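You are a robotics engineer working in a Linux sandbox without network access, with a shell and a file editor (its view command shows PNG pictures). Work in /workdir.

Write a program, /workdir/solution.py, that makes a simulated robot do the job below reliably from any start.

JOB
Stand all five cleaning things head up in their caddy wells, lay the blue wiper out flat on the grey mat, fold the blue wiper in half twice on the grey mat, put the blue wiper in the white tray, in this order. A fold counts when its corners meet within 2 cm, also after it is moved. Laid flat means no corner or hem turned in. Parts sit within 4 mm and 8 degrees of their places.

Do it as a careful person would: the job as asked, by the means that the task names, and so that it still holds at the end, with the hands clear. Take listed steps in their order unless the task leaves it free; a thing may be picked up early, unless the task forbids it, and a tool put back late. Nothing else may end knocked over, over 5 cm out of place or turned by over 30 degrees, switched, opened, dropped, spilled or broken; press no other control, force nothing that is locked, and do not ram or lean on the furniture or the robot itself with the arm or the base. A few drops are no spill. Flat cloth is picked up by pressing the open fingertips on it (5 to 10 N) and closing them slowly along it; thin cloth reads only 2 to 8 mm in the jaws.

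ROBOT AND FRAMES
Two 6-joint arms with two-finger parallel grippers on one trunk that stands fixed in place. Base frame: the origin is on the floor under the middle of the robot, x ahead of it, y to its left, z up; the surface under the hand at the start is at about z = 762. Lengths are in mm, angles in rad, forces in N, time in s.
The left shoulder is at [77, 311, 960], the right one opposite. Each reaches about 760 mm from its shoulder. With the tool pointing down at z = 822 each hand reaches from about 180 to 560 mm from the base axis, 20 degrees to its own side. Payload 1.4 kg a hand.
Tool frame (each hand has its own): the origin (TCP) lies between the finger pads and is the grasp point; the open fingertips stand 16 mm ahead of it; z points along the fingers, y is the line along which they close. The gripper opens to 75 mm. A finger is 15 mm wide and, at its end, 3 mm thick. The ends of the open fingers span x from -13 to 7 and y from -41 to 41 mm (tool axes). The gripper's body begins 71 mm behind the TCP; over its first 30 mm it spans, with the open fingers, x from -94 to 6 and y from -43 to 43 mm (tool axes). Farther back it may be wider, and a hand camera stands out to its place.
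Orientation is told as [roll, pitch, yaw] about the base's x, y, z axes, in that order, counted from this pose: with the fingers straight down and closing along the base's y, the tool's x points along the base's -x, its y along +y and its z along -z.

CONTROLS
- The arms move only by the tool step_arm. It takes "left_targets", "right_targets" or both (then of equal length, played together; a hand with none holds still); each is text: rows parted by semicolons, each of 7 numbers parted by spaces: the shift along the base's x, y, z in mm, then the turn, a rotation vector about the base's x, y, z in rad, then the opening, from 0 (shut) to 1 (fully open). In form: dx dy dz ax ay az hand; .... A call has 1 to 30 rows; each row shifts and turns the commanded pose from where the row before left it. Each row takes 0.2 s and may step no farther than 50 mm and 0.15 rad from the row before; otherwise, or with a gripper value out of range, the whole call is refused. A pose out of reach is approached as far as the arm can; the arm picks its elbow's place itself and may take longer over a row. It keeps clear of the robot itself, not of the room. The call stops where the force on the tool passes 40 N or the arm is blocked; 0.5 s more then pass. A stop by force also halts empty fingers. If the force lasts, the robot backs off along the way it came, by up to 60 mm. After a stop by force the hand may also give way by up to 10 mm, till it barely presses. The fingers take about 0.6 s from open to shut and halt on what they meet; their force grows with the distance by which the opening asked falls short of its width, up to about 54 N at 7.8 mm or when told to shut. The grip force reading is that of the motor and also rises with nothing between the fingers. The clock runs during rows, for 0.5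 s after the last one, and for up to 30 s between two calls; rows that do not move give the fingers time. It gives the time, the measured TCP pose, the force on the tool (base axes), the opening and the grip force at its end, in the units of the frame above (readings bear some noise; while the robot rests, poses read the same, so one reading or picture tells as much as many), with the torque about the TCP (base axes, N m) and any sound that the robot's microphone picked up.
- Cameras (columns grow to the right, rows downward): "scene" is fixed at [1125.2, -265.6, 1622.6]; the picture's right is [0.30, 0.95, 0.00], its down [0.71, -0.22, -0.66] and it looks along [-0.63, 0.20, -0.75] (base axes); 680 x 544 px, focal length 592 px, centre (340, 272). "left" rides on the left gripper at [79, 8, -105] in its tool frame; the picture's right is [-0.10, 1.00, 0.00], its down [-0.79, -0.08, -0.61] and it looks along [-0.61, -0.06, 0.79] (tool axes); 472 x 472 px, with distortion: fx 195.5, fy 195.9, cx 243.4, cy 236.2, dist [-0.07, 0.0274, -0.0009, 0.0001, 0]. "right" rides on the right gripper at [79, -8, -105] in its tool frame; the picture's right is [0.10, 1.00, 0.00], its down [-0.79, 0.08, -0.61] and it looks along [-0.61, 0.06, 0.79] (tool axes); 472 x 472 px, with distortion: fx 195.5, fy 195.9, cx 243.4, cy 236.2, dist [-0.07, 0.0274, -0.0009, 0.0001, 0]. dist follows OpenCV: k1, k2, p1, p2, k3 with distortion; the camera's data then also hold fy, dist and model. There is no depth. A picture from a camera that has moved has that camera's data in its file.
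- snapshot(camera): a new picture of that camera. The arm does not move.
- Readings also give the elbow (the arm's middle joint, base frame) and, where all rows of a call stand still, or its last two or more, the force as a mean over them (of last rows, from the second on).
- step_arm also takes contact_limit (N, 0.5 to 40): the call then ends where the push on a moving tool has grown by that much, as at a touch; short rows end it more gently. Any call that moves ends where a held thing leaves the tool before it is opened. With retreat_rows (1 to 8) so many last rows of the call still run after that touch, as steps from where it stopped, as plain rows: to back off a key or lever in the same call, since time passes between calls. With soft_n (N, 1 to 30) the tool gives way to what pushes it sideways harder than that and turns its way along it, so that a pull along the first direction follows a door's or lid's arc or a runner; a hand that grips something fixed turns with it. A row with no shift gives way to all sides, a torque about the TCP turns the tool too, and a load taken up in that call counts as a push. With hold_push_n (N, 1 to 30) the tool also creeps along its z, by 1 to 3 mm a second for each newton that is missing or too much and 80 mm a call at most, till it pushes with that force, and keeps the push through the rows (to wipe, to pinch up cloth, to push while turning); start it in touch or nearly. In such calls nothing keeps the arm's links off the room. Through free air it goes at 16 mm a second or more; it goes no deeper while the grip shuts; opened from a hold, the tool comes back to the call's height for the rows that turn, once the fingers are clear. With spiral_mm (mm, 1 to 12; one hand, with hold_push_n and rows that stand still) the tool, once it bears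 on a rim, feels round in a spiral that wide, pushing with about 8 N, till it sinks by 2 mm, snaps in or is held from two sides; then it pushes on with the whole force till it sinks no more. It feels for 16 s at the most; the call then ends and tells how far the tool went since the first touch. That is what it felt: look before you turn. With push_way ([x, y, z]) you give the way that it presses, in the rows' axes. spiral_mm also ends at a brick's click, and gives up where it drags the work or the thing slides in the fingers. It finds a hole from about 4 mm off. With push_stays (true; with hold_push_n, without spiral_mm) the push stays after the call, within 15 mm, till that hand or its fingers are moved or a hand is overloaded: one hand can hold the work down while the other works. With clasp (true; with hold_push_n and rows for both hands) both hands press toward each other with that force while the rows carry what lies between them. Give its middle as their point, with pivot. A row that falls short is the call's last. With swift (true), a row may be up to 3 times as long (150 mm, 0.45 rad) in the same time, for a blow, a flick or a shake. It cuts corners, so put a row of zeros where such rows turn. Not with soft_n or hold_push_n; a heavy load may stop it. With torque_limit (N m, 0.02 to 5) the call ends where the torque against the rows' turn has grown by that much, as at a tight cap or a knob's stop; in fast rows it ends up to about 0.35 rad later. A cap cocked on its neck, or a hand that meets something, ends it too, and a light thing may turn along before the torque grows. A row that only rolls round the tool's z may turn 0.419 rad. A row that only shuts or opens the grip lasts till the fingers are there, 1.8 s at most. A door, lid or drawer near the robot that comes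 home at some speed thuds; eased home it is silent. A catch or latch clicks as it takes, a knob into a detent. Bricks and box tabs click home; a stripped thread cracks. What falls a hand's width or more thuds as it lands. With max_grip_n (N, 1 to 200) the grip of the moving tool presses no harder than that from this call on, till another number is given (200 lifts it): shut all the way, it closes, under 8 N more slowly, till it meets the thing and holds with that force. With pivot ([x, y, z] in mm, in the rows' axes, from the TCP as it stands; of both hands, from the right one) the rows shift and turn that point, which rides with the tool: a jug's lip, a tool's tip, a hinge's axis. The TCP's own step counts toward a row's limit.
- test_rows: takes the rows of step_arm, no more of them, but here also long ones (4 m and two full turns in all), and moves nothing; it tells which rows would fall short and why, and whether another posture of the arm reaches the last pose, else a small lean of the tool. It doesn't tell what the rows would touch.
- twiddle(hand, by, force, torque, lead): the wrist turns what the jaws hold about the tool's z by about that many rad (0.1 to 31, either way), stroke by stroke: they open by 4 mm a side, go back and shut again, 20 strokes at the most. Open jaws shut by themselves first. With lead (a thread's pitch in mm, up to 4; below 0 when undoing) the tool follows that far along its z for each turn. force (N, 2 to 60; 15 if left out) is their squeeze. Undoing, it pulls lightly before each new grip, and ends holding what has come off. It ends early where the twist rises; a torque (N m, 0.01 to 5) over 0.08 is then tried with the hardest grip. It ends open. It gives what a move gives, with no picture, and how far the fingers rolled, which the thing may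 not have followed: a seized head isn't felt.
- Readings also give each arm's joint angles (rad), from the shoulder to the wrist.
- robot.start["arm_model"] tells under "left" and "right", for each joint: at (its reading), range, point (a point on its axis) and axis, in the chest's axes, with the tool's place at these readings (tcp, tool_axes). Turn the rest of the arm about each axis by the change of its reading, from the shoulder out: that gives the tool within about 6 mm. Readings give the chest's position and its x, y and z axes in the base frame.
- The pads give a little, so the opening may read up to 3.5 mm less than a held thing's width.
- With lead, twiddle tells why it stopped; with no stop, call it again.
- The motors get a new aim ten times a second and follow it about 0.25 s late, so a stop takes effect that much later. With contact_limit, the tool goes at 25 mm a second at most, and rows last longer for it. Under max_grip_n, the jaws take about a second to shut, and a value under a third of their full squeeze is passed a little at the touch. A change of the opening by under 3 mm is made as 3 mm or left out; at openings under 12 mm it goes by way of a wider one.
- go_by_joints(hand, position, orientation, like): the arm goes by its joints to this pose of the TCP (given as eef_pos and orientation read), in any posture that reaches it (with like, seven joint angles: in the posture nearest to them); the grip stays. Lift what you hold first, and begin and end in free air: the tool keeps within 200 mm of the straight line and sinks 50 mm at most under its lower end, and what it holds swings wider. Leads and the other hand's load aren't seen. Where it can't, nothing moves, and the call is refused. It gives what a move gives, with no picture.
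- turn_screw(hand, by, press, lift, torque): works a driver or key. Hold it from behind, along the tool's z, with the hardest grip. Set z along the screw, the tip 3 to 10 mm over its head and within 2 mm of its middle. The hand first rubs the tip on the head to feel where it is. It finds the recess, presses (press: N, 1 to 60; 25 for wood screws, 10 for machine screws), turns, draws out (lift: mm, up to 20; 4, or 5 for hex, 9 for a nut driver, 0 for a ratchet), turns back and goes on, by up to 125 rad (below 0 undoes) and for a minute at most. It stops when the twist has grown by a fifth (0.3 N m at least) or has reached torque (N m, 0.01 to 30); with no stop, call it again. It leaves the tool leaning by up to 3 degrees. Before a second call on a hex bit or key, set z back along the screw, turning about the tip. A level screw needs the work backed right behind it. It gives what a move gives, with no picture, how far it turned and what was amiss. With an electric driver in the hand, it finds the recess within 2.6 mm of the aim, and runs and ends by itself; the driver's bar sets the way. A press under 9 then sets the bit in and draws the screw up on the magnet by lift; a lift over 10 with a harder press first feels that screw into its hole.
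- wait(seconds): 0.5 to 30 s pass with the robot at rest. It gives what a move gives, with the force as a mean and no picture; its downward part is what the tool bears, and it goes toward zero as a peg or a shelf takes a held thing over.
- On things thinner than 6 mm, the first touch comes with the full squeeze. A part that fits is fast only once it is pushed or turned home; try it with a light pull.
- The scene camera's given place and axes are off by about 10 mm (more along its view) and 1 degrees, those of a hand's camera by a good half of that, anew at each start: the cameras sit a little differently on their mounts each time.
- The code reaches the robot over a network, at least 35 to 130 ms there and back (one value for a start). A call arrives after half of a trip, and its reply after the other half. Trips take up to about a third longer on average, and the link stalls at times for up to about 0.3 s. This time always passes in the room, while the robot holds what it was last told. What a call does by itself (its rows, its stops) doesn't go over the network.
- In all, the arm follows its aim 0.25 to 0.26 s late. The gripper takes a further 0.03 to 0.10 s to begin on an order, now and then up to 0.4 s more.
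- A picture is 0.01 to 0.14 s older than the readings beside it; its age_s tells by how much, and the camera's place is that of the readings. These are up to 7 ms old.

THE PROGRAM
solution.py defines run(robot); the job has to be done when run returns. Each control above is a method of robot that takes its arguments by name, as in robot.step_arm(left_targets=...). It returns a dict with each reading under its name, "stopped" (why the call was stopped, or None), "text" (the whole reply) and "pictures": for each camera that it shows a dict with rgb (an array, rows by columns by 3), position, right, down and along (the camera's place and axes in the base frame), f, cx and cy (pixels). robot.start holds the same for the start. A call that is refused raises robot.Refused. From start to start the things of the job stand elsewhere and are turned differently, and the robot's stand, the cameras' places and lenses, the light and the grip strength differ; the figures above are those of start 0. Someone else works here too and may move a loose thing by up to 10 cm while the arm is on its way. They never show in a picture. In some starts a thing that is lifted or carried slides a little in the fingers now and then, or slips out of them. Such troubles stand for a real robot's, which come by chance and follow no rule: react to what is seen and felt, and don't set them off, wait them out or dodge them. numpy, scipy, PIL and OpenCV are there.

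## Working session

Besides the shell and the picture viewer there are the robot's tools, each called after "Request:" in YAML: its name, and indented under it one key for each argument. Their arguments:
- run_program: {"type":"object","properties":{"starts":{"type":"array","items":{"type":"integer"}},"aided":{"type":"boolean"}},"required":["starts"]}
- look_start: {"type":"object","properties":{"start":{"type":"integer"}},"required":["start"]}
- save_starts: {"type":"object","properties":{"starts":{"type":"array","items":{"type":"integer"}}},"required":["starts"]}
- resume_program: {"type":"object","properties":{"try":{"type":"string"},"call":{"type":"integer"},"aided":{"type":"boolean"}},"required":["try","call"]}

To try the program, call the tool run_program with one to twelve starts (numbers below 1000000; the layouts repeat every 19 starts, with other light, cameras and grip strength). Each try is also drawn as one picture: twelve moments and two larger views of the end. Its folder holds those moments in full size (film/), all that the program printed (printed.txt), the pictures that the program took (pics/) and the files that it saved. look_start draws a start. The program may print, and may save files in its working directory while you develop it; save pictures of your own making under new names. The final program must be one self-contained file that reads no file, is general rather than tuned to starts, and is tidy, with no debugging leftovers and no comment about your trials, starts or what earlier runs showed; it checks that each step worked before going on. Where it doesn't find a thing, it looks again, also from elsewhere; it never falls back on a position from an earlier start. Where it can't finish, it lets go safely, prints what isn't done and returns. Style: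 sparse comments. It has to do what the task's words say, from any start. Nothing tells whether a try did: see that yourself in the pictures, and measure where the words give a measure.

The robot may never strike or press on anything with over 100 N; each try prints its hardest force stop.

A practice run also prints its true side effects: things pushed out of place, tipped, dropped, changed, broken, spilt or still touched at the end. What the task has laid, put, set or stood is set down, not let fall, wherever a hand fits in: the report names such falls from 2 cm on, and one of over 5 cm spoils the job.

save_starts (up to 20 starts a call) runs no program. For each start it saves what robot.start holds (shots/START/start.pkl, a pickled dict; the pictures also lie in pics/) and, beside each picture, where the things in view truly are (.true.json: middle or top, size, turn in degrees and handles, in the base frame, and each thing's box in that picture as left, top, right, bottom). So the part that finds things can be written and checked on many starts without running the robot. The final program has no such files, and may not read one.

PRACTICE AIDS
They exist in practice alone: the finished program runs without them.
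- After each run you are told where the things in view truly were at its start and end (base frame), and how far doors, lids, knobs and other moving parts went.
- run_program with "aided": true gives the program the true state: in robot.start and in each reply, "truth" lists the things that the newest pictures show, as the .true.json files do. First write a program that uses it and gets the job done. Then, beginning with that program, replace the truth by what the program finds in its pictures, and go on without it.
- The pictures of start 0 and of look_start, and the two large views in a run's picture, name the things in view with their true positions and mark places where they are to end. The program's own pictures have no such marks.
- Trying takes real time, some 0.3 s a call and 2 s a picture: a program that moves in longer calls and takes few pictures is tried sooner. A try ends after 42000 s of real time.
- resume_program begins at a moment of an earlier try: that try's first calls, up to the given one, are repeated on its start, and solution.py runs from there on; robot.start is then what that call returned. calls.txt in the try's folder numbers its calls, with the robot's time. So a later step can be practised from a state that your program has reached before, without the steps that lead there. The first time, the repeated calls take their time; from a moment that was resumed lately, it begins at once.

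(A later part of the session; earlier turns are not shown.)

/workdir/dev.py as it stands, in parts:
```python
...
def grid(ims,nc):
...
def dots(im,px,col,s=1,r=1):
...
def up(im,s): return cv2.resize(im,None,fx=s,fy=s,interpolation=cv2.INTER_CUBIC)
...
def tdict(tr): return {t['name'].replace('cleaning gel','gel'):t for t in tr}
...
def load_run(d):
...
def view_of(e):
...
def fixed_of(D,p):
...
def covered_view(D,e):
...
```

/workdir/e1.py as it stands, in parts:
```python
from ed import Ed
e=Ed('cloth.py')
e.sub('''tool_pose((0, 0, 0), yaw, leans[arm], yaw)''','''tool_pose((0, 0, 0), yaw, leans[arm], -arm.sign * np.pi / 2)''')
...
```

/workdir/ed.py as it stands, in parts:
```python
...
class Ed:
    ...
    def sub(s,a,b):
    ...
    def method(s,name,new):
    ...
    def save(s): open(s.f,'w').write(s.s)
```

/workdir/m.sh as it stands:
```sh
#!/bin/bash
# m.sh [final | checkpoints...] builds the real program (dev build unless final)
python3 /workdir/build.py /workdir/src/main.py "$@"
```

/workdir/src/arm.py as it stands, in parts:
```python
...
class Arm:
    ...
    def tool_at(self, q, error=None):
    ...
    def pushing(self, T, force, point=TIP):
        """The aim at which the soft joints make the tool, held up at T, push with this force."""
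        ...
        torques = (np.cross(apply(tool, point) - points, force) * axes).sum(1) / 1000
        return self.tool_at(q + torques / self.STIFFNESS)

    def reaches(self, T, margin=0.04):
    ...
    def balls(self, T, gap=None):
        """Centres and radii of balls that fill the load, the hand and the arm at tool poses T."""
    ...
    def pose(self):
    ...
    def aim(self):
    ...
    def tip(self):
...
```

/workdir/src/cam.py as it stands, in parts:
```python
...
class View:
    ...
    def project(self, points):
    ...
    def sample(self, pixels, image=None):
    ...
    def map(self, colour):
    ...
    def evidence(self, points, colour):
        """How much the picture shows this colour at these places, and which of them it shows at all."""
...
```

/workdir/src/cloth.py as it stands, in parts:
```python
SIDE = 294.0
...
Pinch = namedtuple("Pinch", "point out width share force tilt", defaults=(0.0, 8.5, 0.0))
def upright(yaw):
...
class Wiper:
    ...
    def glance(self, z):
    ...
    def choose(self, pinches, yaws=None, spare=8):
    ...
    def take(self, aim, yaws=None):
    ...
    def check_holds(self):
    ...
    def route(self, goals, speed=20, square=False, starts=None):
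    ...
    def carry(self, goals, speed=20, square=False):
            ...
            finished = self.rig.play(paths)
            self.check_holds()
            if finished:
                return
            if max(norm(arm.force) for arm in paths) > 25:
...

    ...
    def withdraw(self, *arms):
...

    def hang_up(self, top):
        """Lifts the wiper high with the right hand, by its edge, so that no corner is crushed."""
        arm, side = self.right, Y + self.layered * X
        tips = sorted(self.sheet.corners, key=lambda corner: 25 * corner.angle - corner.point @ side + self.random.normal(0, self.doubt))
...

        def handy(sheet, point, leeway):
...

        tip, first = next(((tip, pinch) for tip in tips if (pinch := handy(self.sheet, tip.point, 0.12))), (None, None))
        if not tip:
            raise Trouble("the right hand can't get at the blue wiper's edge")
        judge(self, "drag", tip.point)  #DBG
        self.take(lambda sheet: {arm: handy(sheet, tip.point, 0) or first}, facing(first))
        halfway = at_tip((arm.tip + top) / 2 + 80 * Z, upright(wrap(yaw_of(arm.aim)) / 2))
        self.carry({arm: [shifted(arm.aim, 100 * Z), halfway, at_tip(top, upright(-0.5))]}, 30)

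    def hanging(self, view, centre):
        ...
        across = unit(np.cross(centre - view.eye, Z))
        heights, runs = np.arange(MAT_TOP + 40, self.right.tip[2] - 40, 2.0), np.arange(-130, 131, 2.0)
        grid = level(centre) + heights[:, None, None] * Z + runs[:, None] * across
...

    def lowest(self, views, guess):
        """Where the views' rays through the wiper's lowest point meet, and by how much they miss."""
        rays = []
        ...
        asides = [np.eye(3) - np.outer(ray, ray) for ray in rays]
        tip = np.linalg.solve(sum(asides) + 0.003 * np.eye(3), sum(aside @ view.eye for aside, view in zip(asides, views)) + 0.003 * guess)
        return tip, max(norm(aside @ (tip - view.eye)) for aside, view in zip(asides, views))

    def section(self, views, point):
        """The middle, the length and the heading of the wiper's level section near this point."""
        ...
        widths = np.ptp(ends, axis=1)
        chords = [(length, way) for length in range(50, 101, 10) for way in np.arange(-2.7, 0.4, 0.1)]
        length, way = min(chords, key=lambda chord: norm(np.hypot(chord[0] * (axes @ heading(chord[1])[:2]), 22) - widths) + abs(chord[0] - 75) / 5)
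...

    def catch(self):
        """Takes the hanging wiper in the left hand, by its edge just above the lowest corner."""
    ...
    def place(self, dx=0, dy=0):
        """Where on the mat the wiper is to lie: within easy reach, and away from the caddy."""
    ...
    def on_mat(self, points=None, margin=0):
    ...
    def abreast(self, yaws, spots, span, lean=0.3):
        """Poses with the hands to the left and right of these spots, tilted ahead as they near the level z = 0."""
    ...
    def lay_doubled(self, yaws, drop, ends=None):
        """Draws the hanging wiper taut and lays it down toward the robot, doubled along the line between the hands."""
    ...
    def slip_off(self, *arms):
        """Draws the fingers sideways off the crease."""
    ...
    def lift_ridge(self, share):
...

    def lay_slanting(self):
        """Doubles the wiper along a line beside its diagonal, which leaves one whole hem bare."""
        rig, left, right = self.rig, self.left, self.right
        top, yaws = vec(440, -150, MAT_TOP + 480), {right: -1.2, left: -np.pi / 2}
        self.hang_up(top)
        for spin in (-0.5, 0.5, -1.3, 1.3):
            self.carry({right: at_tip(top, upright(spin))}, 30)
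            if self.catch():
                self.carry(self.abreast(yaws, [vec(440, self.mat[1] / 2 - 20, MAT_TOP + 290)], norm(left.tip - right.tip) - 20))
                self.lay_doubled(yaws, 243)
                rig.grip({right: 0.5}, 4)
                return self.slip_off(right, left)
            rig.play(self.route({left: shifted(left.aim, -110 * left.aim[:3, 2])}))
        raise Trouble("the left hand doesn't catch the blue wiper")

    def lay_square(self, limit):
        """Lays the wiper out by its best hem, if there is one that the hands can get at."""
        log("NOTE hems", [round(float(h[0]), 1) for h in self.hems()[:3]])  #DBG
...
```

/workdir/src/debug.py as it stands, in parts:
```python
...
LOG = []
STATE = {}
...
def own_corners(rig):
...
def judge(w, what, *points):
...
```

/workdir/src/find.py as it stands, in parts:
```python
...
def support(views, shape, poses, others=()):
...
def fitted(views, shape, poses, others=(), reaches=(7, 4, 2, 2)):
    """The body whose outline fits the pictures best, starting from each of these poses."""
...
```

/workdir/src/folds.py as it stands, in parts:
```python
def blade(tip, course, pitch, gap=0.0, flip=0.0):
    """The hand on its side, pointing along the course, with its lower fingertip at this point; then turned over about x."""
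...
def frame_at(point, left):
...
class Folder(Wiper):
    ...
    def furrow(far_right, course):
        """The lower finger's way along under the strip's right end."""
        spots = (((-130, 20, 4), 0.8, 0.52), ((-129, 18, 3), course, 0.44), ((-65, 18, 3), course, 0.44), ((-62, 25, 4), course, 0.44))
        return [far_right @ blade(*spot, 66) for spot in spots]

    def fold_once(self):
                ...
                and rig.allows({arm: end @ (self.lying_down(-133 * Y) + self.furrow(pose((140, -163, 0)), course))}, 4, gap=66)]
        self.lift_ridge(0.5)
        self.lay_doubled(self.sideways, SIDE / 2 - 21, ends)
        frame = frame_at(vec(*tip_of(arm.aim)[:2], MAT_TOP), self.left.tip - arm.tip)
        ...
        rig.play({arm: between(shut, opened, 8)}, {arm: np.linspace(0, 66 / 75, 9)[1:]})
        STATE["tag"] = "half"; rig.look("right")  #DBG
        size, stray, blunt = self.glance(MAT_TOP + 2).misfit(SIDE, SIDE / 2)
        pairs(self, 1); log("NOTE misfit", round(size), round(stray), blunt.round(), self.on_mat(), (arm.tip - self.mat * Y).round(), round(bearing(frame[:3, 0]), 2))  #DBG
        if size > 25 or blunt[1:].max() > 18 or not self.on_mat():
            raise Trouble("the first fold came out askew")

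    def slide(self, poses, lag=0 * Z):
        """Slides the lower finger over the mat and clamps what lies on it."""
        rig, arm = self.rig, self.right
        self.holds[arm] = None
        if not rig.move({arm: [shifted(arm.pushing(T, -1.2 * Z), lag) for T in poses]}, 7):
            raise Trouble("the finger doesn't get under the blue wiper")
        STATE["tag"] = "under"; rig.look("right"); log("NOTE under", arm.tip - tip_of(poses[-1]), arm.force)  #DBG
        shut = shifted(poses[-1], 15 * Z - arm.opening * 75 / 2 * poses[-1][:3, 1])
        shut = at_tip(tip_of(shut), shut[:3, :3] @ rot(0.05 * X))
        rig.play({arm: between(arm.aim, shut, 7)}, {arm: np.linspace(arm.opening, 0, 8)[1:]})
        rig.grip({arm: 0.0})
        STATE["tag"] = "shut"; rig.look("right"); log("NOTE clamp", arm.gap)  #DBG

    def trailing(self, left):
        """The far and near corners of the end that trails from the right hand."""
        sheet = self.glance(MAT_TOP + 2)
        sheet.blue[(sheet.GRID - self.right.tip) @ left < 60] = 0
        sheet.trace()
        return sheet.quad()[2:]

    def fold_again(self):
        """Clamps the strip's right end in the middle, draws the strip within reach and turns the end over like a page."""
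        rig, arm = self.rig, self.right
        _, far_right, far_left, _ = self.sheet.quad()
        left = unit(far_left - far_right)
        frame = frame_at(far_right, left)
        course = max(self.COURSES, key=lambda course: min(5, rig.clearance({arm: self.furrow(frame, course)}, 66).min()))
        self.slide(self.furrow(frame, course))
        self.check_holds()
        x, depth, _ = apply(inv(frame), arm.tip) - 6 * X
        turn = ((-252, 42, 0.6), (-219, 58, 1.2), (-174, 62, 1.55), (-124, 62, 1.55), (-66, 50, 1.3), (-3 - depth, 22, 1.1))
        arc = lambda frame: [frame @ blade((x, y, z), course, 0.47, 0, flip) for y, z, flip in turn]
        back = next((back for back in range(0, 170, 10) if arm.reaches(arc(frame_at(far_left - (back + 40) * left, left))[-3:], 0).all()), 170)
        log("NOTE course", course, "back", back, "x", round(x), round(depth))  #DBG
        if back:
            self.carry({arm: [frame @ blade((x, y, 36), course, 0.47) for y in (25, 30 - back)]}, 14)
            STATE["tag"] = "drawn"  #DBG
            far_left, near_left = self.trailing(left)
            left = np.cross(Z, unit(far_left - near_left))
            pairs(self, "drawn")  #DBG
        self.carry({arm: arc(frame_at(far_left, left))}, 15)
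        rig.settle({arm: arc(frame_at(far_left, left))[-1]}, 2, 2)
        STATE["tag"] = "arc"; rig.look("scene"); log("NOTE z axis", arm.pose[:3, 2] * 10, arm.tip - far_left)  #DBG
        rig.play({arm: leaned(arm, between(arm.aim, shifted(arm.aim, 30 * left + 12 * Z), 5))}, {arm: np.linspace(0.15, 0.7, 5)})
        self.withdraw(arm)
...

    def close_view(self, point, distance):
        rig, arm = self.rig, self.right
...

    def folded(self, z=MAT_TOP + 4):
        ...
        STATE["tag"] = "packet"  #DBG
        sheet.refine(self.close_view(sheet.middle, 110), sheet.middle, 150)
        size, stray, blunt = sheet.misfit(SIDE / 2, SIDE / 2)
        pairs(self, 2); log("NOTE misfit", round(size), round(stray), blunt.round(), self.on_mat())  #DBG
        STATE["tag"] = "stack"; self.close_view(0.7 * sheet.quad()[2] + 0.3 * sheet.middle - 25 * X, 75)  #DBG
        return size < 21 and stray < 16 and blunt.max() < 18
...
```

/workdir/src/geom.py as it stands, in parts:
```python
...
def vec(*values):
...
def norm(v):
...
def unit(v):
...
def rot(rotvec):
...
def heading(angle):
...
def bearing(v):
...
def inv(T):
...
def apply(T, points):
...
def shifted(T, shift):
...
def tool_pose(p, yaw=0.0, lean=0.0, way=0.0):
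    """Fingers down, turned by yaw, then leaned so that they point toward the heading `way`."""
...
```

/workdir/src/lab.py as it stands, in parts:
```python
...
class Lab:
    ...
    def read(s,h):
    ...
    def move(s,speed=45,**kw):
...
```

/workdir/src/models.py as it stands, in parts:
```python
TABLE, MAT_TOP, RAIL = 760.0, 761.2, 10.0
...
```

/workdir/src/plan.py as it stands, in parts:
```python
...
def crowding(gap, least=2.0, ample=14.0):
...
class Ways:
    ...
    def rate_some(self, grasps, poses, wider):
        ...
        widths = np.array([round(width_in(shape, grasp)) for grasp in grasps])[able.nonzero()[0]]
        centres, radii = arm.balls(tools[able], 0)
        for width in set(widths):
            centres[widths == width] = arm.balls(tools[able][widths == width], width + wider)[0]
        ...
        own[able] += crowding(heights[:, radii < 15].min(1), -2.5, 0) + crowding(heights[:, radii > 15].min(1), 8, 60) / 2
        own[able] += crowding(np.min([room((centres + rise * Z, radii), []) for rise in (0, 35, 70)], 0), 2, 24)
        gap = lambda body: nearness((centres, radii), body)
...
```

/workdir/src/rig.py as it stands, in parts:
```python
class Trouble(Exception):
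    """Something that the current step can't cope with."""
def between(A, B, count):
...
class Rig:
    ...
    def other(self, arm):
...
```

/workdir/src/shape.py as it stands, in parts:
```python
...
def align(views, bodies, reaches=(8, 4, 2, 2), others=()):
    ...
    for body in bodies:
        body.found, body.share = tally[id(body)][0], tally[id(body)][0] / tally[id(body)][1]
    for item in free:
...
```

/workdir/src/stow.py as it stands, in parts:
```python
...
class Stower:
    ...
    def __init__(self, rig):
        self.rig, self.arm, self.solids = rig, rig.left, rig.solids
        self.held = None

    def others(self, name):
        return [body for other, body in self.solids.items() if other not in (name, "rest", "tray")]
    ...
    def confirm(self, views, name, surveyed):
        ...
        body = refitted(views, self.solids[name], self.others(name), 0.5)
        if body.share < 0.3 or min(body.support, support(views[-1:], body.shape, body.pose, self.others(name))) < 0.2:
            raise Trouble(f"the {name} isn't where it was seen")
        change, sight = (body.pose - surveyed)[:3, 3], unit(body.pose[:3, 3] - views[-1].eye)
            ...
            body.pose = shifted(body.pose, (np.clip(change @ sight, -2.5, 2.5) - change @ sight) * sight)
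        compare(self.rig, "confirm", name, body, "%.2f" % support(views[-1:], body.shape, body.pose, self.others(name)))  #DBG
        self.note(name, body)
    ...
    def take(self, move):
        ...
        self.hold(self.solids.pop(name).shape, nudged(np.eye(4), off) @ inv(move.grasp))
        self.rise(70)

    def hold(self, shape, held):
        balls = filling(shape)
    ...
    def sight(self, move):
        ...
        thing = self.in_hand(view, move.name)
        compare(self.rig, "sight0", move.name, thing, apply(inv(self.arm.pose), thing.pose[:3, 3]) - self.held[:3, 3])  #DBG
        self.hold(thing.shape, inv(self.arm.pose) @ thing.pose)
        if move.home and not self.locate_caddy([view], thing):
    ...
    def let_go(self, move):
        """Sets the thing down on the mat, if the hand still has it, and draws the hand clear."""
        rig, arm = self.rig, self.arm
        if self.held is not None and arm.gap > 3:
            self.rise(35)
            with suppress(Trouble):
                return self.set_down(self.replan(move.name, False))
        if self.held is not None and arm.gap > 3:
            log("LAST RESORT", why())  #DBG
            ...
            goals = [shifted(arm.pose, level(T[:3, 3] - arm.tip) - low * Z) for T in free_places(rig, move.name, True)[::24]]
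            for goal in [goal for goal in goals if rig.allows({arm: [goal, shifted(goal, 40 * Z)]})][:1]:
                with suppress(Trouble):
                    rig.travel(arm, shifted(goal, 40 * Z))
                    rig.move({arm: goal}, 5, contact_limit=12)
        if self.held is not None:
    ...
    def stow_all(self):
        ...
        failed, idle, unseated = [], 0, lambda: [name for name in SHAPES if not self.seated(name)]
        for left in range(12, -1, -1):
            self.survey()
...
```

```bash
cd /workdir && cp -r src old/src_117 && cat ed.py && cat > /tmp/e.py <<'E'
from ed import Ed
e=Ed('arm.py')
e.sub("        return self.tool_at(q + torques / self.STIFFNESS)","        return T @ inv(self.tool_at(q)) @ self.tool_at(q + torques / self.STIFFNESS)")
e.save()
e=Ed('plan.py')
e.sub("""        centres, radii = arm.balls(tools[able], 0)
""","""        centres, radii = arm.balls(tools[able], 62)
        from_trunk = lambda: np.min([room((centres + rise * Z, radii), []) for rise in (0, 35, 70)], 0)
        # The robot keeps its hand off the trunk as if the fingers were open.
        own[able] += 0.7 * np.maximum(-from_trunk(), 0)
""")
e.sub("crowding(np.min([room((centres + rise * Z, radii), []) for rise in (0, 35, 70)], 0), 2, 24)","crowding(from_trunk(), 2, 24)")
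e.save()
e=Ed('shape.py')
e.sub("        body.found, body.share = tally[id(body)][0], tally[id(body)][0] / tally[id(body)][1]","        body.found, body.due = tally[id(body)]\n        body.share = body.found / body.due")
e.save()
e=Ed('stow.py')
e.sub("        self.held = None\n\n    def others","        self.held = self.taken = None\n\n    def others")
e.sub("""        if body.share < 0.3 or min(body.support, support(views[-1:], body.shape, body.pose, self.others(name))) < 0.2:
""","""        newest = fitted(views[-1:], body.shape, [body.pose], self.others(name), (3, 2))
        if body.share < 0.3 or newest.found < 0.2 * newest.due - 3 or min(body.support, newest.support) < 0.2:
""")
e.sub('''"%.2f" % support(views[-1:], body.shape, body.pose, self.others(name)))  #DBG''','''"%.2f %.0f/%.0f" % (newest.support, newest.found, newest.due))  #DBG''')
e.sub("""        self.rise(70)

    def hold""","""        self.taken = arm.pose
        self.rise(70)

    def hold""")
e.sub("""thing, apply(inv(self.arm.pose), thing.pose[:3, 3]) - self.held[:3, 3])  #DBG
""","""thing, apply(inv(self.arm.pose), thing.pose[:3, 3]) - self.held[:3, 3], "due %.0f" % thing.due)  #DBG
        if thing.found < 0.15 * thing.due - 3:
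            raise Trouble(f"the {move.name} doesn't sit in the hand as it should")
        self.taken = None
""")
e.sub('''        """Sets the thing down on the mat, if the hand still has it, and draws the hand clear."""
        rig, arm = self.rig, self.arm
        if self.held is not None and arm.gap > 3:
            self.rise(35)
            with suppress(Trouble):
                return self.set_down(self.replan(move.name, False))
''','''        """Sets the thing down on the mat, or where it was taken if its hold is unknown, and draws the hand clear."""
        rig, arm = self.rig, self.arm
        if self.held is not None and arm.gap > 3:
            self.rise(35)
            with suppress(Trouble):
                return self.set_down(self.replan(move.name, False))
''')
e.sub("""            for goal in [goal for goal in goals if rig.allows({arm: [goal, shifted(goal, 40 * Z)]})][:1]:
                with suppress(Trouble):
                    rig.travel(arm, shifted(goal, 40 * Z))
""","""            goals = [goal for goal in goals if rig.allows({arm: [goal, shifted(goal, 60 * Z)]})]
            for goal in goals[:1] if self.taken is None else [self.taken]:
                with suppress(Trouble):
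                    rig.travel(arm, shifted(goal, 60 * Z))
""")
e.sub("for left in range(12, -1, -1):","for left in range(18, -1, -1):")
e.save()
E
PYTHONPATH=. python3 /tmp/e.py; cat t_p.py | head -30; cat fake.py | head -60
```

```text
import re
class Ed:
    def __init__(s,f): s.f='/workdir/src/'+f; s.s=open(s.f).read()
    def sub(s,a,b):
        assert s.s.count(a)==1,(s.s.count(a),a); s.s=s.s.replace(a,b)
    def method(s,name,new):
        m=re.search(r'(    @staticmethod\n)?    def %s\(.*?(?=\n    def |\n    @|\n\n\n|\Z)'%name,s.s,re.S); assert m,name
        rest=s.s[m.end():]; s.s=s.s[:m.start()]+(new.rstrip('\n')+('' if rest.startswith('\n\n') else '\n') if new else '')+(rest if new else rest[1:])
    def save(s): open(s.f,'w').write(s.s)
exec(open('fake.py').read())
import time
for n in map(int,sys.argv[1:]):
    rig=layout_rig(n,False); t0=time.time(); b=rig.solids['board brush']
    rig.solids['rest']=Body(REST,pose(level(apply(b.pose,(-19,0,56)))+TABLE*Z))
    p=rig.solids['flux pen']; c=apply(p.pose,60*Z); c[2]=767.5 if c[2]<772 else 777.5; R=lying(wrap(bearing(p.pose[:3,0]),np.pi)); p.pose=pose(c-60*R[:,2],R)
    M=plan_moves(rig,list(SHAPES)); out=[]
    for m in M:
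        if m.name.split()[1] not in ('pen','brush') and m.cost<1.8: out.append(m.name.split()[1][:3]); continue
        G=m.grasp; P=rig.solids[m.name].pose@m.spin@G; Q=rig.solids['caddy'].pose@m.place@G
        out.append('%s%s c%.1f b%.1f h%.0f q%.2f'%(m.name.split()[1][:3],'' if m.home else '>up%.0f'%m.place[2,2],m.cost,np.arctan2(-G[2,0],-G[2,2]),tip_of(G)[2],rig.left.joints_for(Q)[2])+(' r%.2f'%P[2,1] if abs(P[2,1])>.05 else ''))
    print(n,' | '.join(out),'%.0fs'%(time.time()-t0))
exec(open('dev.py').read())
class Fake:
    """kinematic stand-in"""
    class Refused(Exception): pass
    def __init__(s,start):
        s.start=start; s.n=0; s.truth=None; s.t=0; s.state={k:v for k,v in start.items() if k.startswith(('left','right'))}
        s.T={a:pose(start[a+'_eef_pos'],Rotation.from_euler('xyz',start[a+'_orientation']).as_matrix()@TOOL_DOWN) for a in SIDES}; s.gap={a:75 for a in SIDES}; s.taut=None
    def reply(s):
        s.n+=1; r=dict(s.state,stopped=None,t=s.t)
        T=dict(s.T)
        if max(s.gap.values())<3 and s.taut:
            d=T['left'][:3,3]-T['right'][:3,3]; e=max(0,norm(d)-s.taut)*unit(d)/2; T={'left':shifted(T['left'],-e),'right':shifted(T['right'],e)}
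        for a in SIDES:
            r[a+'_eef_pos']=T[a][:3,3]; r[a+'_orientation']=Rotation.from_matrix(T[a][:3,:3]@TOOL_DOWN).as_euler('xyz'); r[a+'_finger_gap']=s.gap[a]
        return r
    def step_arm(s,**k):
        for a in SIDES:
            if a+'_targets' in k:
                rows=[np.array(r.split(),float) for r in k[a+'_targets'].split(';')]
                for r in rows:
                    assert norm(r[:3])<=50 and norm(r[3:6])<=0.15 and 0<=r[6]<=1
                    s.T[a]=nudged(s.T[a],r[:6]); s.gap[a]=max(2,75*r[6])
        s.t+=0.2*len(rows)+0.5; return s.reply()
    def wait(s,seconds): return s.reply()
    def snapshot(s,camera):
        p=s.start['pictures'][camera]; return dict(pictures={camera:{**p,'rgb':np.zeros((8,8,3),np.uint8)}})
def log(*a): print(*a)
def record(*a): pass
def checkpoint(*a,**k): pass
def judge(*a): pass
def report(*a): pass
def fake_rig(cp):
    D=pickle.load(open(cp,'rb')); f=Fake(D['start']); rig=Rig(f); rig.mat,rig.scene_pose,rig.gains=Body(MAT,D['mat']),D['scene'],D['gains']
    rig.solids={n:Body({**SHAPES,'caddy':CADDY,'tray':TRAY,'rest':REST}[n],T) for n,T in D['solids'].items()}
    for s,a in rig.arms.items(): a.__dict__.update(D['arms'][s]); f.T[s]=a.command
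    rig.note(f.reply()); return rig,D
def logged_sheet(run,n):
    return Sheet(view_of(next(e for e in load_run(run)['log'] if e['n']==n)))
Sheet.refine=lambda *a:None
Rig.learn=lambda *a:None
def poly(pts):
    S=Sheet.__new__(Sheet); S.z=MAT_TOP
    m=np.zeros(S.GRID.shape[:2],np.uint8); cv2.fillPoly(m,[np.int32((np.array(pts)[:,:2]-S.GRID[0,0,:2])[:,::-1]/S.CELL)],1); S.blue=np.float32(m); S.trace(); return S
def rect(c,a,b): return poly([c+vec(i*a/2,j*b/2,0) for i,j in ((1,1),(1,-1),(-1,-1),(-1,1))])
def layout_rig(n,stowed=True):
    start=pickle.load(open(f'shots/{n}/start.pkl','rb')); T={}
    for f in glob.glob(f'shots/{n}/pics/*.true.json'): T.update(tdict(json.load(open(f))['things']))
    f=Fake(start); rig=Rig(f); rig.note(f.reply()); rig.T=T
    rig.mat=Body(MAT,pose(vec(*T['grey mat']['top'][:2],MAT_TOP))); t=T['wiper tray']
    rig.solids['tray']=Body(TRAY,pose(vec(*t['top'][:2],TABLE),rot(np.radians(t['yaw'])*Z)))
    C=rig.solids['caddy']=Body(CADDY,truth_pose(T['cleaning caddy']))
    for k,sh in SHAPES.items(): rig.solids[k]=Body(sh,C.pose@pose((WELLS[k][0],0,4)) if stowed else truth_pose(T[k]))
    return rig
```

```bash
cd /workdir && grep -h -E "sight0 ... s0\.[012]" runs/1[01]7*/dbg.txt | awk '{print $4,$5,$6}' | sort | uniq -c | tr '\n' ';'; echo; python3 t_p.py 1 4 6 8 12 18; cat t_f.py | head -60; cat tf.sh
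```

```text
      1 bru s0.15 f1;      1 bru s0.19 f2;      1 bru s0.19 f6;      1 bru s0.20 f12;      1 bru s0.21 f7;      1 bru s0.23 f3;      1 bru s0.23 f8;      1 bru s0.24 f4;      1 bru s0.26 f19;      1 bru s0.28 f11;      1 bru s0.29 f6;      2 pen s0.00 f0;
1 bot | bru c2.1 b1.0 h86 q2.26 | pen>up0 c4.4 b1.5 h42 q1.26 r-0.13 | tub | dis 11s
4 dis | bot | tub | pen c1.8 b1.1 h76 q1.07 | bru c2.8 b1.1 h86 q2.14 8s
6 bot | bru c1.8 b1.1 h56 q2.02 | pen>up0 c10.9 b1.5 h76 q1.66 r-0.38 | tub | dis 7s
8 bot | bru c2.8 b1.1 h56 q1.75 | pen>up0 c2.8 b1.5 h42 q1.77 | tub | dis 7s
12 dis | bot | bru>up1 c4.6 b1.1 h48 q2.38 | pen>up0 c6.1 b1.5 h66 q1.82 r-0.26 | tub 14s
18 bot | bru>up1 c5.4 b1.1 h56 q2.05 | pen>up0 c4.8 b1.5 h49 q1.27 r-0.38 | tub | dis 12s
exec(open('fake.py').read())
import time
msgs=[]
def log(*a): msgs.append(' '.join(map(str,a)))
def pairs(*a): pass
def trace(*a): pass
def rr(c,a,b,t): return poly([c+rot(t*Z)@vec(i*a/2,j*b/2,0) for i,j in ((1,1),(1,-1),(-1,-1),(-1,1))])
def locate_tray(rig): return rig.solids['tray'].pose
for n in map(int,sys.argv[1:]):
    rig=layout_rig(n); w=Folder(rig); rig.park(); msgs.clear(); rig.robot.taut=262; R=rig.right; t0=time.process_time(); out=[]
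    play=rig.play; worst=[200,'']
    def pl(paths,*a,**k):
        c=rig.clearance({a:np.array(p) for a,p in paths.items()}).min() if len({len(p) for p in paths.values()})==1 else 200
        if c<worst[0]: worst[:]=round(c),st
        return play(paths,*a,**k)
    rig.play=pl
    def setg(f):
        def g(z): w.sheet=f(); return w.sheet
        w.glance=g
    try:
        w.sheet=rect(w.place(),294,294); st='one'
        tn=lambda: bearing(R.pose[:3,2])-.45; setg(lambda: rr(level(R.tip-33*R.pose[:3,1])+rot(tn()*Z)@vec(-19+75,-21+147,0),150,294,tn()))
        w.fold_once(); rig.robot.taut=None; T=tn(); Q=rot(T*Z); out.append((round(T,2),w.sheet.quad()[0][0].round(),(w.sheet.middle-w.mat)[1].round()))
        st='two'; c=[w.sheet.middle]
        def g():
            if R.tip[2]<900 and R in w.holds: c[0]=level(R.tip)+Q@vec(-13,122,0); return rr(c[0],150,294,T)
            return rr(c[0]+75*Q@Y,150,144,T)
        setg(g); w.fold_again(); out.append([m[5:32] for m in msgs if 'z axis' in m or 'course' in m])
        st='tray'; f=rig.robot.reply
        def rep(): r=f(); r['right_finger_gap']=max(8,r['right_finger_gap']); return r
        rig.robot.reply=rep
        setg(lambda: rect(level(R.tip)+40*Y,147,144) if R.tip[2]<900 and R in w.holds else rect(rig.solids['tray'].pose[:3,3],147,147))
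        w.put_away()
        print(n,'ok',w.mat[:2],out,[m[-18:] for m in msgs if 'over rim' in m],worst,round(time.process_time()-t0))
    except Trouble as t: print(n,st,w.mat[:2],out,t,why())
./m.sh >/dev/null; (python3 t_f.py 0 1 2 3 4 5 6 7 8 > /tmp/a.txt 2>&1 & python3 t_f.py 9 10 11 12 13 14 15 16 17 18 > /tmp/b.txt 2>&1; wait); cat /tmp/a.txt /tmp/b.txt | sed 's/np.float64//g'
```

```bash
cd /workdir && cat > t_k.py <<'E'
# clamp measurement from the right camera vs truth
exec(open('dev.py').read())
for d in sorted(sum([glob.glob('runs/%s_*'%r) for r in sys.argv[1:]],[])):
    D=load_run(d); L=D['log']; own=lambda e:(lambda t: t and fixed_of(D,np.array(t['own_corners'])))(tdict(e['truth'] or []).get('blue wiper'))
    for i,e in enumerate(L):
        if e['cam']=='right' and e['tag'] in('plough','under','shut'):
            c=own(e); o=np.argsort(c[:,1]); T,B=o[:2],o[2:]
            if norm(c[B].mean(0)-c[T].mean(0))<200: continue
            F=frame_at(c[T].mean(0),c[B].mean(0)-c[T].mean(0)); v=covered_view(D,e); P=e['tools']['right']; tip=apply(inv(F),tip_of(P))
            S=Sheet(v); k=S.corner_near(apply(F,-147*X))
            zs=np.arange(16,-40,-0.5); pts=np.array([[(8,y,z) for y in np.arange(-3,8)] for z in zs]); b=v.sample(v.project(apply(P,pts)),v.map('wiper')).max(1)
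            print(d[14:],e['n'],e['tag'],'tip',tip.round(),'corner',apply(inv(F),k.point).round(),'%.2f'%k.angle,'apex',zs[(b>.5).sum()-1])
E
python3 t_k.py 118
```

```text
84 472 plough tip [-123.   33.   29.] corner [139. 348.  -2.] 1.78 apex -30.5
84 474 plough tip [-127.   33.   31.] corner [149. 344.  -2.] 1.56 apex -26.5
84 476 plough tip [-113.   34.   31.] corner [143. 341.  -2.] 1.37 apex -24.0
84 478 plough tip [-89.  35.  31.] corner [146. 344.  -2.] 1.48 apex -6.5
84 480 plough tip [-72.  34.  31.] corner [149. 338.  -2.] 1.46 apex 1.0
84 482 under tip [-63.  37.  31.] corner [-141.   -2.   -2.] 1.77 apex 9.0
84 485 shut tip [-61.  29.  12.] corner [152. 353.  -7.] 1.77 apex -18.0
```

```bash
cd /workdir && python3 - <<'E'
s=open('t_k.py').read()
s=s.replace("S=Sheet(v); k=S.corner_near(apply(F,-147*X))","""G=np.stack(np.meshgrid(np.arange(-190,-60.),np.arange(-25,130.),[MAT_TOP+3-F[2,3]]),-1)[:,:,0]; m=v.evidence(apply(F,G),'wiper')[0]>.5
            cr=[(y,G[0,m[y+25].argmax(),0]) for y in (20,40,60,90,120)]; x0=m[65].argmax(); en=[G[m[:,min(x0+k,129)].argmax(),0,1] for k in (8,16,30,45)]; tip=apply(inv(F),tip_of(P)-e['gaps']['right']/2*P[:3,1])""").replace("'corner',apply(inv(F),k.point).round(),'%.2f'%k.angle","'crease',np.array(cr)[:,1],'end',np.array(en)")
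open('t_k.py','w').write(s)
E
python3 t_k.py 118; cat > /tmp/z.py <<'E'
exec(open('dev.py').read())
D=load_run('runs/118_start84'); ims=[]
for e in D['log']:
    if e['n'] in (482,485):
        v=view_of(e); im=up(v.raw,5); P=e['tools']['right']; g=e['gaps']['right']
        for z in (16,6,-4,-14,-24): dots(im,v.project(apply(P,vec(6,-g/2,z))),(255,0,0),5,2)
        c=(v.project(apply(P,vec(6,-g/2,-4)))*5).astype(int); ims.append(np.clip(im[c[1]-250:c[1]+250,c[0]-250:c[0]+250][::-1,::-1]*1.5,0,255).astype(np.uint8))
save('a',grid(ims,2))
E
python3 /tmp/z.py
```

```text
84 472 plough tip [-134.   22.    1.] crease [-126. -148. -148. -148. -148.] end [29. 27.  9. -2.] apex -30.5
84 474 plough tip [-133.   21.    1.] crease [-108. -148. -148. -148. -147.] end [26. 27. 26.  8.] apex -26.5
84 476 plough tip [-119.   22.    1.] crease [-140. -147. -147. -147. -147.] end [20. 23. 28. 20.] apex -24.0
84 478 plough tip [-95.  23.   1.] crease [-146. -147. -147. -147. -147.] end [ 4.  1.  3. 27.] apex -6.5
84 480 plough tip [-79.  22.   1.] crease [-145. -146. -146. -146. -146.] end [-4. -4. -2.  1.] apex 1.0
84 482 under tip [-70.  25.   1.] crease [-145. -146. -146. -147. -147.] end [-3. -3. -1.  2.] apex 9.0
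84 485 shut tip [-61.  28.  11.] crease [-137. -140. -141. -142. -143.] end [ 3. -4.  0.  6.] apex -18.0
```

View /workdir/v/a.png

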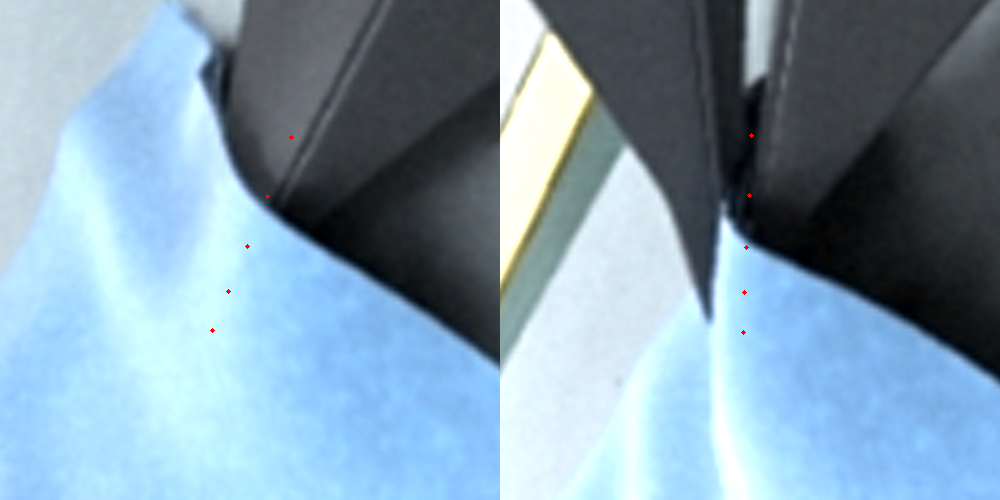

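```bash
cd /workdir && cat > /tmp/e.py <<'E'
from ed import Ed
e=Ed('cloth.py')
e.sub('''    def hang_up(self, top):
''','''    def top(self, arm):
        return vec(440, -150 if arm is self.right else min(120, self.place()[1] + 80), MAT_TOP + 480)

    def anywhere(self, arm):
        """A pinch on the part of the wiper that is nearest to this arm."""
        spots = sorted(0.6 * self.sheet.ring[::15] + 0.4 * self.sheet.middle, key=lambda spot: norm(spot - arm.chain.base))
        for spot in spots:
            pinch = Pinch(spot + (self.sheet.z - MAT_TOP) * Z, np.cross(Z, unit(level(spot - arm.chain.base))), 40, 0.0, 7)
            if self.choose({arm: pinch}):
                return {arm: pinch}
        raise Trouble(f"the {arm.side} hand can't get at the blue wiper")

    def hang_up(self):
'''.replace(" + (self.sheet.z - MAT_TOP) * Z",""))
e.sub("arm, side = self.right, Y + self.layered * X","arm, side, top = self.right, Y + self.layered * X, self.top(self.right)")
e.sub('''        if not tip:
            raise Trouble("the right hand can't get at the blue wiper's edge")
        judge(self, "drag", tip.point)  #DBG
        self.take(lambda sheet: {arm: handy(sheet, tip.point, 0) or first}, facing(first))
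''','''        judge(self, "drag", tip.point if tip else self.sheet.middle)  #DBG
        if tip:
            self.take(lambda sheet: {arm: handy(sheet, tip.point, 0) or first}, facing(first))
        else:
            nearest = self.anywhere(arm)
            self.take(lambda sheet: nearest)
''')
e.sub("np.arange(MAT_TOP + 40, self.right.tip[2] - 40, 2.0)","np.arange(MAT_TOP + 40, self.top(self.right)[2] - 40, 2.0)")
e.sub("def section(self, views, point):","def section(self, views, point, ways):")
e.sub("for way in np.arange(-2.7, 0.4, 0.1)]","for way in ways]")
e.method('catch','''    def catch(self, arm):
        """Takes the hanging wiper in the free hand, by its edge just above the lowest corner."""
        rig, views, top = self.rig, [], self.rig.other(arm).tip
        facing = lambda point, way, back: at_tip(point - back * heading(way), tool_pose((0, 0, 0), way, 1.4, way)[:3, :3])
        tip, inward = top - 300 * Z, -arm.sign
        STATE["tag"] = "air"  #DBG
        for way in inward * vec(1.7, 0.5, 1.1):
            rig.travel(arm, facing(tip + 60 * Z, way, 125), 1.0)
            rig.wait(0.5)
            views.append(rig.look(arm.side))
            tip = self.lowest(views, tip)
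            self.layered = top[2] - tip[2] < 175
            if self.layered:
                raise Trouble("the blue wiper hangs folded")
        rig.look("scene"); log("NOTE tip", (tip - top).round(), arm.side, (own_corners(rig) - tip).round().astype(int).tolist())  #DBG
        middle, length, way = self.section(views, tip + 48 * Z, inward * np.arange(-0.3, 2.75, 0.1))
        edge = middle - (length / 2 - 20) * heading(way)
        way = inward * np.clip(inward * way, 0.6, 1.7)
        rig.travel(arm, facing(edge, way, 70))
        rig.settle({arm: facing(edge, way, 70)}, 3, 1)
        rig.move({arm: shifted(arm.aim, 70 * heading(way))}, 14)
        rig.look(arm.side)  #DBG
        rig.grip({arm: 0.0}, 6)
        rig.look("scene"); log("NOTE caught", arm.gap, (own_corners(rig) - arm.tip).round().astype(int).tolist())  #DBG
        if arm.gap > 0.5:
            self.holds[arm] = None
        return arm in self.holds

    def offer(self, holder):
        """Turns the hanging wiper until the other hand catches it."""
        arm = self.rig.other(holder)
        for spin in holder.sign * vec(0.5, -0.5, 1.3, -1.3) if self.holds[holder] else holder.sign * vec(1.0, 0.2, 1.6, -0.6):
            self.carry({holder: at_tip(self.top(holder), upright(spin))}, 30)
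            if self.catch(arm):
                return
            self.rig.play(self.route({arm: shifted(arm.aim, -110 * arm.aim[:3, 2])}))
        raise Trouble(f"the {arm.side} hand doesn't catch the blue wiper")

    def hand_over(self, giver):
        """Leaves the wiper to the hand that has caught it, so that it swings down clear of that hand's fingers."""
        taker = self.rig.other(giver)
        way, half = -taker.sign * np.pi / 2, max(0.45 * norm(giver.tip - taker.tip), 65)
        middle = self.top(self.right) + vec(0, 30, -100)
        facing = lambda arm, yaw, lean: at_tip(middle + arm.sign * half * Y, tool_pose((0, 0, 0), yaw, lean, way)[:3, :3])
        self.carry({taker: facing(taker, way, 0.9), giver: facing(giver, way / 2, -0.4)}, 30)
        self.rig.grip({giver: 0.6}, 3)
        del self.holds[giver]
        self.rig.play(self.route({giver: shifted(giver.aim, vec(0, 70 * giver.sign, 20))}))
        self.rig.park(giver)
''')
e.sub('''lowest point meet, and by how much they miss."""''','''lowest point meet."""''')
e.sub('''        tip = np.linalg.solve(sum(asides)''','''        return np.linalg.solve(sum(asides)''')
e.sub('''        return tip, max(norm(aside @ (tip - view.eye)) for aside, view in zip(asides, views))
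''','')
e.method('lay_slanting','''    def lay_slanting(self):
        """Doubles the wiper along a line beside its diagonal, which leaves one whole hem bare."""
        left, right = self.left, self.right
        yaws, span = {right: -1.2, left: -np.pi / 2}, lambda: norm(left.tip - right.tip)
        self.hang_up()
        self.offer(right)
        # Each catch near the lowest corner brings the hands nearer to opposite corners.
        for giver in (right, left) * 2:
            if giver is right and span() > 235:
                break
            self.hand_over(giver)
            self.offer(self.rig.other(giver))
        self.carry(self.abreast(yaws, [vec(440, self.mat[1] / 2 - 20, MAT_TOP + 290)], span() - 20))
        self.lay_doubled(yaws, 243)
        self.rig.grip({right: 0.5}, 4)
        self.slip_off(right, left)
''')
e.save()
e=Ed('folds.py')
e.sub("((-65, 18, 3), course, 0.44), ((-62, 25, 4), course, 0.44))","((-63, 18, 3), course, 0.44), ((-60, 25, 4), course, 0.44))")
e.sub("self.lift_ridge(0.5)\n","self.lift_ridge(0.507)\n")
e.method('slide','''    def slide(self, poses, lag=0 * Z):
        """Slides the lower finger over the mat."""
        arm = self.right
        self.holds[arm] = None
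        if not self.rig.move({arm: [shifted(arm.pushing(T, -1.2 * Z), lag) for T in poses]}, 7):
            raise Trouble("the finger doesn't get under the blue wiper")
        STATE["tag"] = "under"; log("NOTE under", arm.tip - tip_of(poses[-1]), arm.force)  #DBG

    def clamp(self, T):
        """Shuts the hand on what lies on its lower finger."""
        rig, arm = self.rig, self.right
        shut = shifted(T, 15 * Z - arm.opening * 75 / 2 * T[:3, 1])
        shut = at_tip(tip_of(shut), shut[:3, :3] @ rot(0.05 * X))
        rig.play({arm: between(arm.aim, shut, 7)}, {arm: np.linspace(arm.opening, 0, 8)[1:]})
        rig.grip({arm: 0.0})
        STATE["tag"] = "shut"; rig.look("right"); log("NOTE clamp", arm.gap)  #DBG
        self.check_holds()

    def pushed_along(self, frame):
        """How far the strip's right end lies from this frame, going by its near corner beside the right hand."""
        grid = np.stack(np.meshgrid(np.arange(-190, -40), np.arange(-25, 110), [3]), -1)[:, :, 0]
        blue = self.rig.look("right").evidence(apply(frame, grid), "wiper")[0] > 0.5
        column = min(int(np.median(blue[70:].argmax(1))), 110)
        row = int(np.median(blue[:, column + 8:column + 30].argmax(0)))
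        log("NOTE pushed", grid[row, column] + (146, 3, 0))  #DBG
        return np.clip(grid[row, column] + (146, 3, 0), (-12, -8, 0), (45, 22, 0))

    def plough(self):
        """Slides the lower finger from the crease to beyond the middle of the strip's right end, and clamps it there."""
        rig, arm = self.rig, self.right
        _, far_right, far_left, _ = self.sheet.quad()
        frame = frame_at(far_right, far_left - far_right)
        course = max(self.COURSES, key=lambda course: min(5, rig.clearance({arm: self.furrow(frame, course)}, 66).min()))
        for first in (0, 3, 3):
            poses = self.furrow(frame, course)[first:]
            self.slide(poses)
            shift = self.pushed_along(frame)
            frame = frame @ pose(shift)
            if shift[0] < 5 or not rig.allows({arm: self.furrow(frame, course)[3:]}, -4, gap=66):
                break
        self.clamp(poses[-1])
        return frame, course
''')
e.method('trailing','''    def trailing(self, left):
        """The frame of the two corners at the strip's trailing end, going by its crease."""
        sheet = self.glance(MAT_TOP + 2)
        sheet.blue[(sheet.GRID - self.right.tip) @ left < 100] = 0
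        sheet.trace()
        STATE["tag"] = "drawn"  #DBG
        sheet.refine(self.close_view(self.left, sheet.middle + 30 * left), sheet.middle + 30 * left, 160)
        self.rig.park(self.left)
        near_right, _, far_left, near_left = sheet.quad()
        frame = frame_at(near_left, near_left - near_right) @ pose(146 * X)
        pairs(self, "drawn"); LOG[-1]["frame"] = frame; log("NOTE trailing", apply(inv(frame), far_left).round(), sheet.misfit(SIDE, SIDE)[2].round())  #DBG
        if norm(far_left - frame[:3, 3]) > 14 or np.linalg.norm(sheet.ring - far_left, axis=1).min() > 16:
            raise Trouble("the first fold came out askew")
        return frame
''')
e.method('fold_again','''    def fold_again(self):
        """Clamps the strip's right end, draws the strip within reach and turns the end over like a page."""
        rig, arm = self.rig, self.right
        frame, course = self.plough()
        x, depth, _ = apply(inv(frame), arm.tip) - 2 * X
        if x < -80:
            raise Trouble("the finger doesn't get under the blue wiper")
        turn = ((-252, 42, 0.6), (-219, 58, 1.2), (-174, 62, 1.55), (-124, 62, 1.55), (-66, 50, 1.3), (-3 - depth, 22, 1.1))
        arc = lambda frame: [frame @ blade((x, y, z), course, 0.47, 0, flip) for y, z, flip in turn]
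        back = next((back for back in range(0, 170, 10) if arm.reaches(arc(frame @ pose((SIDE - 40 - back) * Y))[-3:], 0).all()), 170)
        log("NOTE course", course, "back", back, "x", round(x), round(depth)); LOG[-1]["clamp"] = (x, depth)  #DBG
        if back:
            self.carry({arm: [frame @ blade((x, y, 36), course, 0.47) for y in (25, 30 - back)]}, 14)
        frame = self.trailing(frame[:3, 1])
        self.carry({arm: arc(frame)}, 15)
        rig.settle({arm: arc(frame)[-1]}, 2, 2)
        STATE["tag"] = "arc"; rig.look("scene"); log("NOTE arc", apply(inv(frame), arm.tip))  #DBG
        rig.play({arm: leaned(arm, between(arm.aim, shifted(arm.aim, 30 * frame[:3, 1] + 12 * Z), 5))}, {arm: np.linspace(0.15, 0.7, 5)})
        self.withdraw(arm)
        neat = self.folded()
        log("NOTE quad", apply(inv(frame), self.sheet.quad())[:, :2].round().astype(int).tolist())  #DBG
        if not (neat and self.on_mat()):
            raise Trouble("the second fold came out askew")
''')
e.method('close_view','''    def close_view(self, arm, point, distance=110):
        rig, way = self.rig, bearing(point - arm.chain.base)
        poses = (tool_pose(point, way / 2, lean, way) @ pose((-30, 0, -distance - more)) for more in (0, 50, 100) for lean in np.arange(0, 1.1, 0.05))
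        goal = next((T for T in poses if rig.allows({arm: [T]}, 15, gap=75)), None)
        if goal is None:
            return rig.look("scene")
        rig.travel(arm, goal, 1.0)
        rig.wait(0.5)
        return rig.learn(arm)
''')
e.sub("self.close_view(sheet.middle, 110)","self.close_view(self.right, sheet.middle)")
e.sub("self.close_view(0.7 * sheet.quad()[2]","self.close_view(self.right, 0.7 * sheet.quad()[2]")
e.sub('''[arm])
        self.check_holds()
        return frame[:3, 1], course''','''[arm])
        rig.look("right")  #DBG
        self.clamp(way(course)[-1])
        return frame[:3, 1], course''')
e.save()
E
PYTHONPATH=. python3 /tmp/e.py; sed -i "s/'z axis' in m/'NOTE arc' in m/" t_f.py; sed -i 's/^def locate_tray/Folder.pushed_along=lambda *a:0*Z\ndef locate_tray/; s/^def pairs/LOG.append({})\ndef pairs/' t_f.py; ./tf.sh | cut -c1-200; cat t_s.py | head -30
```

```text
0 ok [455. -50.] [(0.2, (364.0), (27.0)), ['course 1.15 back 0 x -62 25', 'arc [-61.98 -27.92  22.  ]']] ['.] 1 -38 0.85 0.95'] [2, 'two'] 2
1 ok [ 455. -100.] [(0.1, (350.0), (21.0)), ['course 1.15 back 0 x -62 25', 'arc [-61.97 -27.91  22.  ]']] ['] -3 -46 0.85 0.65'] [9, 'tray'] 3
2 ok [405. -50.] [(0.1, (350.0), (31.0)), ['course 1.15 back 0 x -62 25', 'arc [-62.05 -28.05  21.99]']] ['.78] 4 -45 1.0 1.1'] [0, 'two'] 3
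3 ok [405.  50.] [(0.1, (348.0), (21.0)), ['course 1.15 back 40 x -62 2', 'arc [-61.97 -27.9   21.99]']] ['38] 0 -40 1.0 1.05'] [10, 'tray'] 3
4 ok [505.  50.] [(0.1, (374.0), (21.0)), ['course 1.15 back 60 x -62 2', 'arc [-61.99 -28.    22.  ]']] ['8] -2 -44 0.85 0.9'] [8, 'tray'] 2
5 ok [505.   0.] [(0.1, (374.0), (21.0)), ['course 1.15 back 0 x -62 25', 'arc [-61.97 -27.94  22.  ]']] ['.] 1 -38 0.85 0.95'] [8, 'tray'] 2
6 ok [405.   0.] [(0.1, (374.0), (31.0)), ['course 1.15 back 10 x -62 2', 'arc [-62.   -27.96  21.99]']] ['7] -2 -44 1.0 1.05'] [3, 'two'] 2
7 ok [405. 100.] [(0.2, (390.0), (27.0)), ['course 1.15 back 110 x -62 ', 'arc [-61.97 -27.95  22.  ]']] ['18] -8 -52 1.0 1.0'] [2, 'two'] 3
8 ok [455.  50.] [(0.1, (374.0), (21.0)), ['course 1.15 back 60 x -62 2', 'arc [-62.   -27.97  21.99]']] ['19] 1 -40 1.0 1.05'] [4, 'two'] 3
9 ok [455. 100.] [(0.1, (374.0), (21.0)), ['course 1.15 back 110 x -62 ', 'arc [-62.11 -28.12  22.  ]']] ['19] 1 -40 1.15 1.2'] [1, 'two'] 3
10 ok [455.   0.] [(0.1, (374.0), (31.0)), ['course 1.15 back 10 x -62 2', 'arc [-62.05 -28.12  22.  ]']] ['] -1 -43 0.85 0.95'] [4, 'two'] 3
11 ok [405.   0.] [(0.1, (374.0), (21.0)), ['course 1.15 back 0 x -62 25', 'arc [-62.02 -28.06  22.  ]']] ['6] -2 -44 0.85 0.9'] [2, 'two'] 2
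12 ok [405.  50.] [(0.1, (350.0), (31.0)), ['course 1.15 back 50 x -62 2', 'arc [-61.99 -27.93  21.99]']] ['14] -5 -47 1.0 1.1'] [2, 'two'] 3
13 ok [505.   0.] [(0.1, (374.0), (21.0)), ['course 1.15 back 0 x -62 25', 'arc [-62.01 -28.01  22.  ]']] ['91] 6 -47 0.85 0.9'] [8, 'tray'] 2
14 ok [405.  50.] [(0.1, (350.0), (31.0)), ['course 1.15 back 50 x -62 2', 'arc [-61.99 -28.06  22.01]']] ['19] 0 -40 1.15 1.2'] [3, 'two'] 3
15 ok [455.  50.] [(0.1, (374.0), (21.0)), ['course 1.15 back 50 x -62 2', 'arc [-62.   -28.04  22.01]']] ['1] 0 -42 0.85 0.95'] [8, 'tray'] 3
16 ok [ 505. -100.] [(0.1, (374.0), (21.0)), ['course 1.15 back 0 x -62 25', 'arc [-61.98 -27.91  22.  ]']] ['.] 1 -38 0.85 0.75'] [7, 'tray'] 2
17 ok [405. -50.] [(0.1, (350.0), (31.0)), ['course 1.15 back 0 x -62 25', 'arc [-62.03 -28.05  21.99]']] ['] -5 -48 0.85 0.85'] [2, 'two'] 2
18 ok [ 455. -100.] [(0.1, (350.0), (21.0)), ['course 1.15 back 0 x -62 25', 'arc [-62.01 -27.98  21.99]']] ['.7] 4 -44 0.85 0.9'] [8, 'tray'] 3
exec(open('dev.py').read())
import types,time
for r in sys.argv[1:]:
    D=load_run('runs/'+r); solids={}; out=[]
    for e in D['log']:
        B=e.get('bodies',{})
        if e['tag'] in('sight','trouble') and e['cam']=='left' and e['gaps']['left']<50:
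            name=next((n for n in B if n in SHAPES),None) or name
            t=next((t for k,t in tdict(e['truth']).items() if name in k),None)
            if not t: continue
            S=Stower.__new__(Stower); T=e['tools']['left']; S.arm=types.SimpleNamespace(pose=T,tip=tip_of(T)); S.solids={k:v for k,v in solids.items() if k!=name}
            v=covered_view(D,e); c=fixed_of(D,np.array(t['centre'])); P=B.get(name,pose(c)); P=shifted(P,c-apply(P,t['size'][2]/2*Z)); o=[]
            for s in (0,7,19,38):
                S.held=inv(T)@P@pose(s*Z); t0=time.process_time(); b=S.in_hand(v,name); d=apply(b.pose,t['size'][2]/2*Z)-c
                o.append('%.0f/%.0f'%(norm(d[:2]),d[2]))
            out.append('%d%s %.1f '%(e['n'],name.split()[1][:3],b.share)+' '.join(o))
        for n,T in B.items(): solids[n]=Body({**SHAPES,'caddy':CADDY}[n],T)
    print(r,' | '.join(out[:11]),'%.1fs'%(time.process_time()-t0))
```

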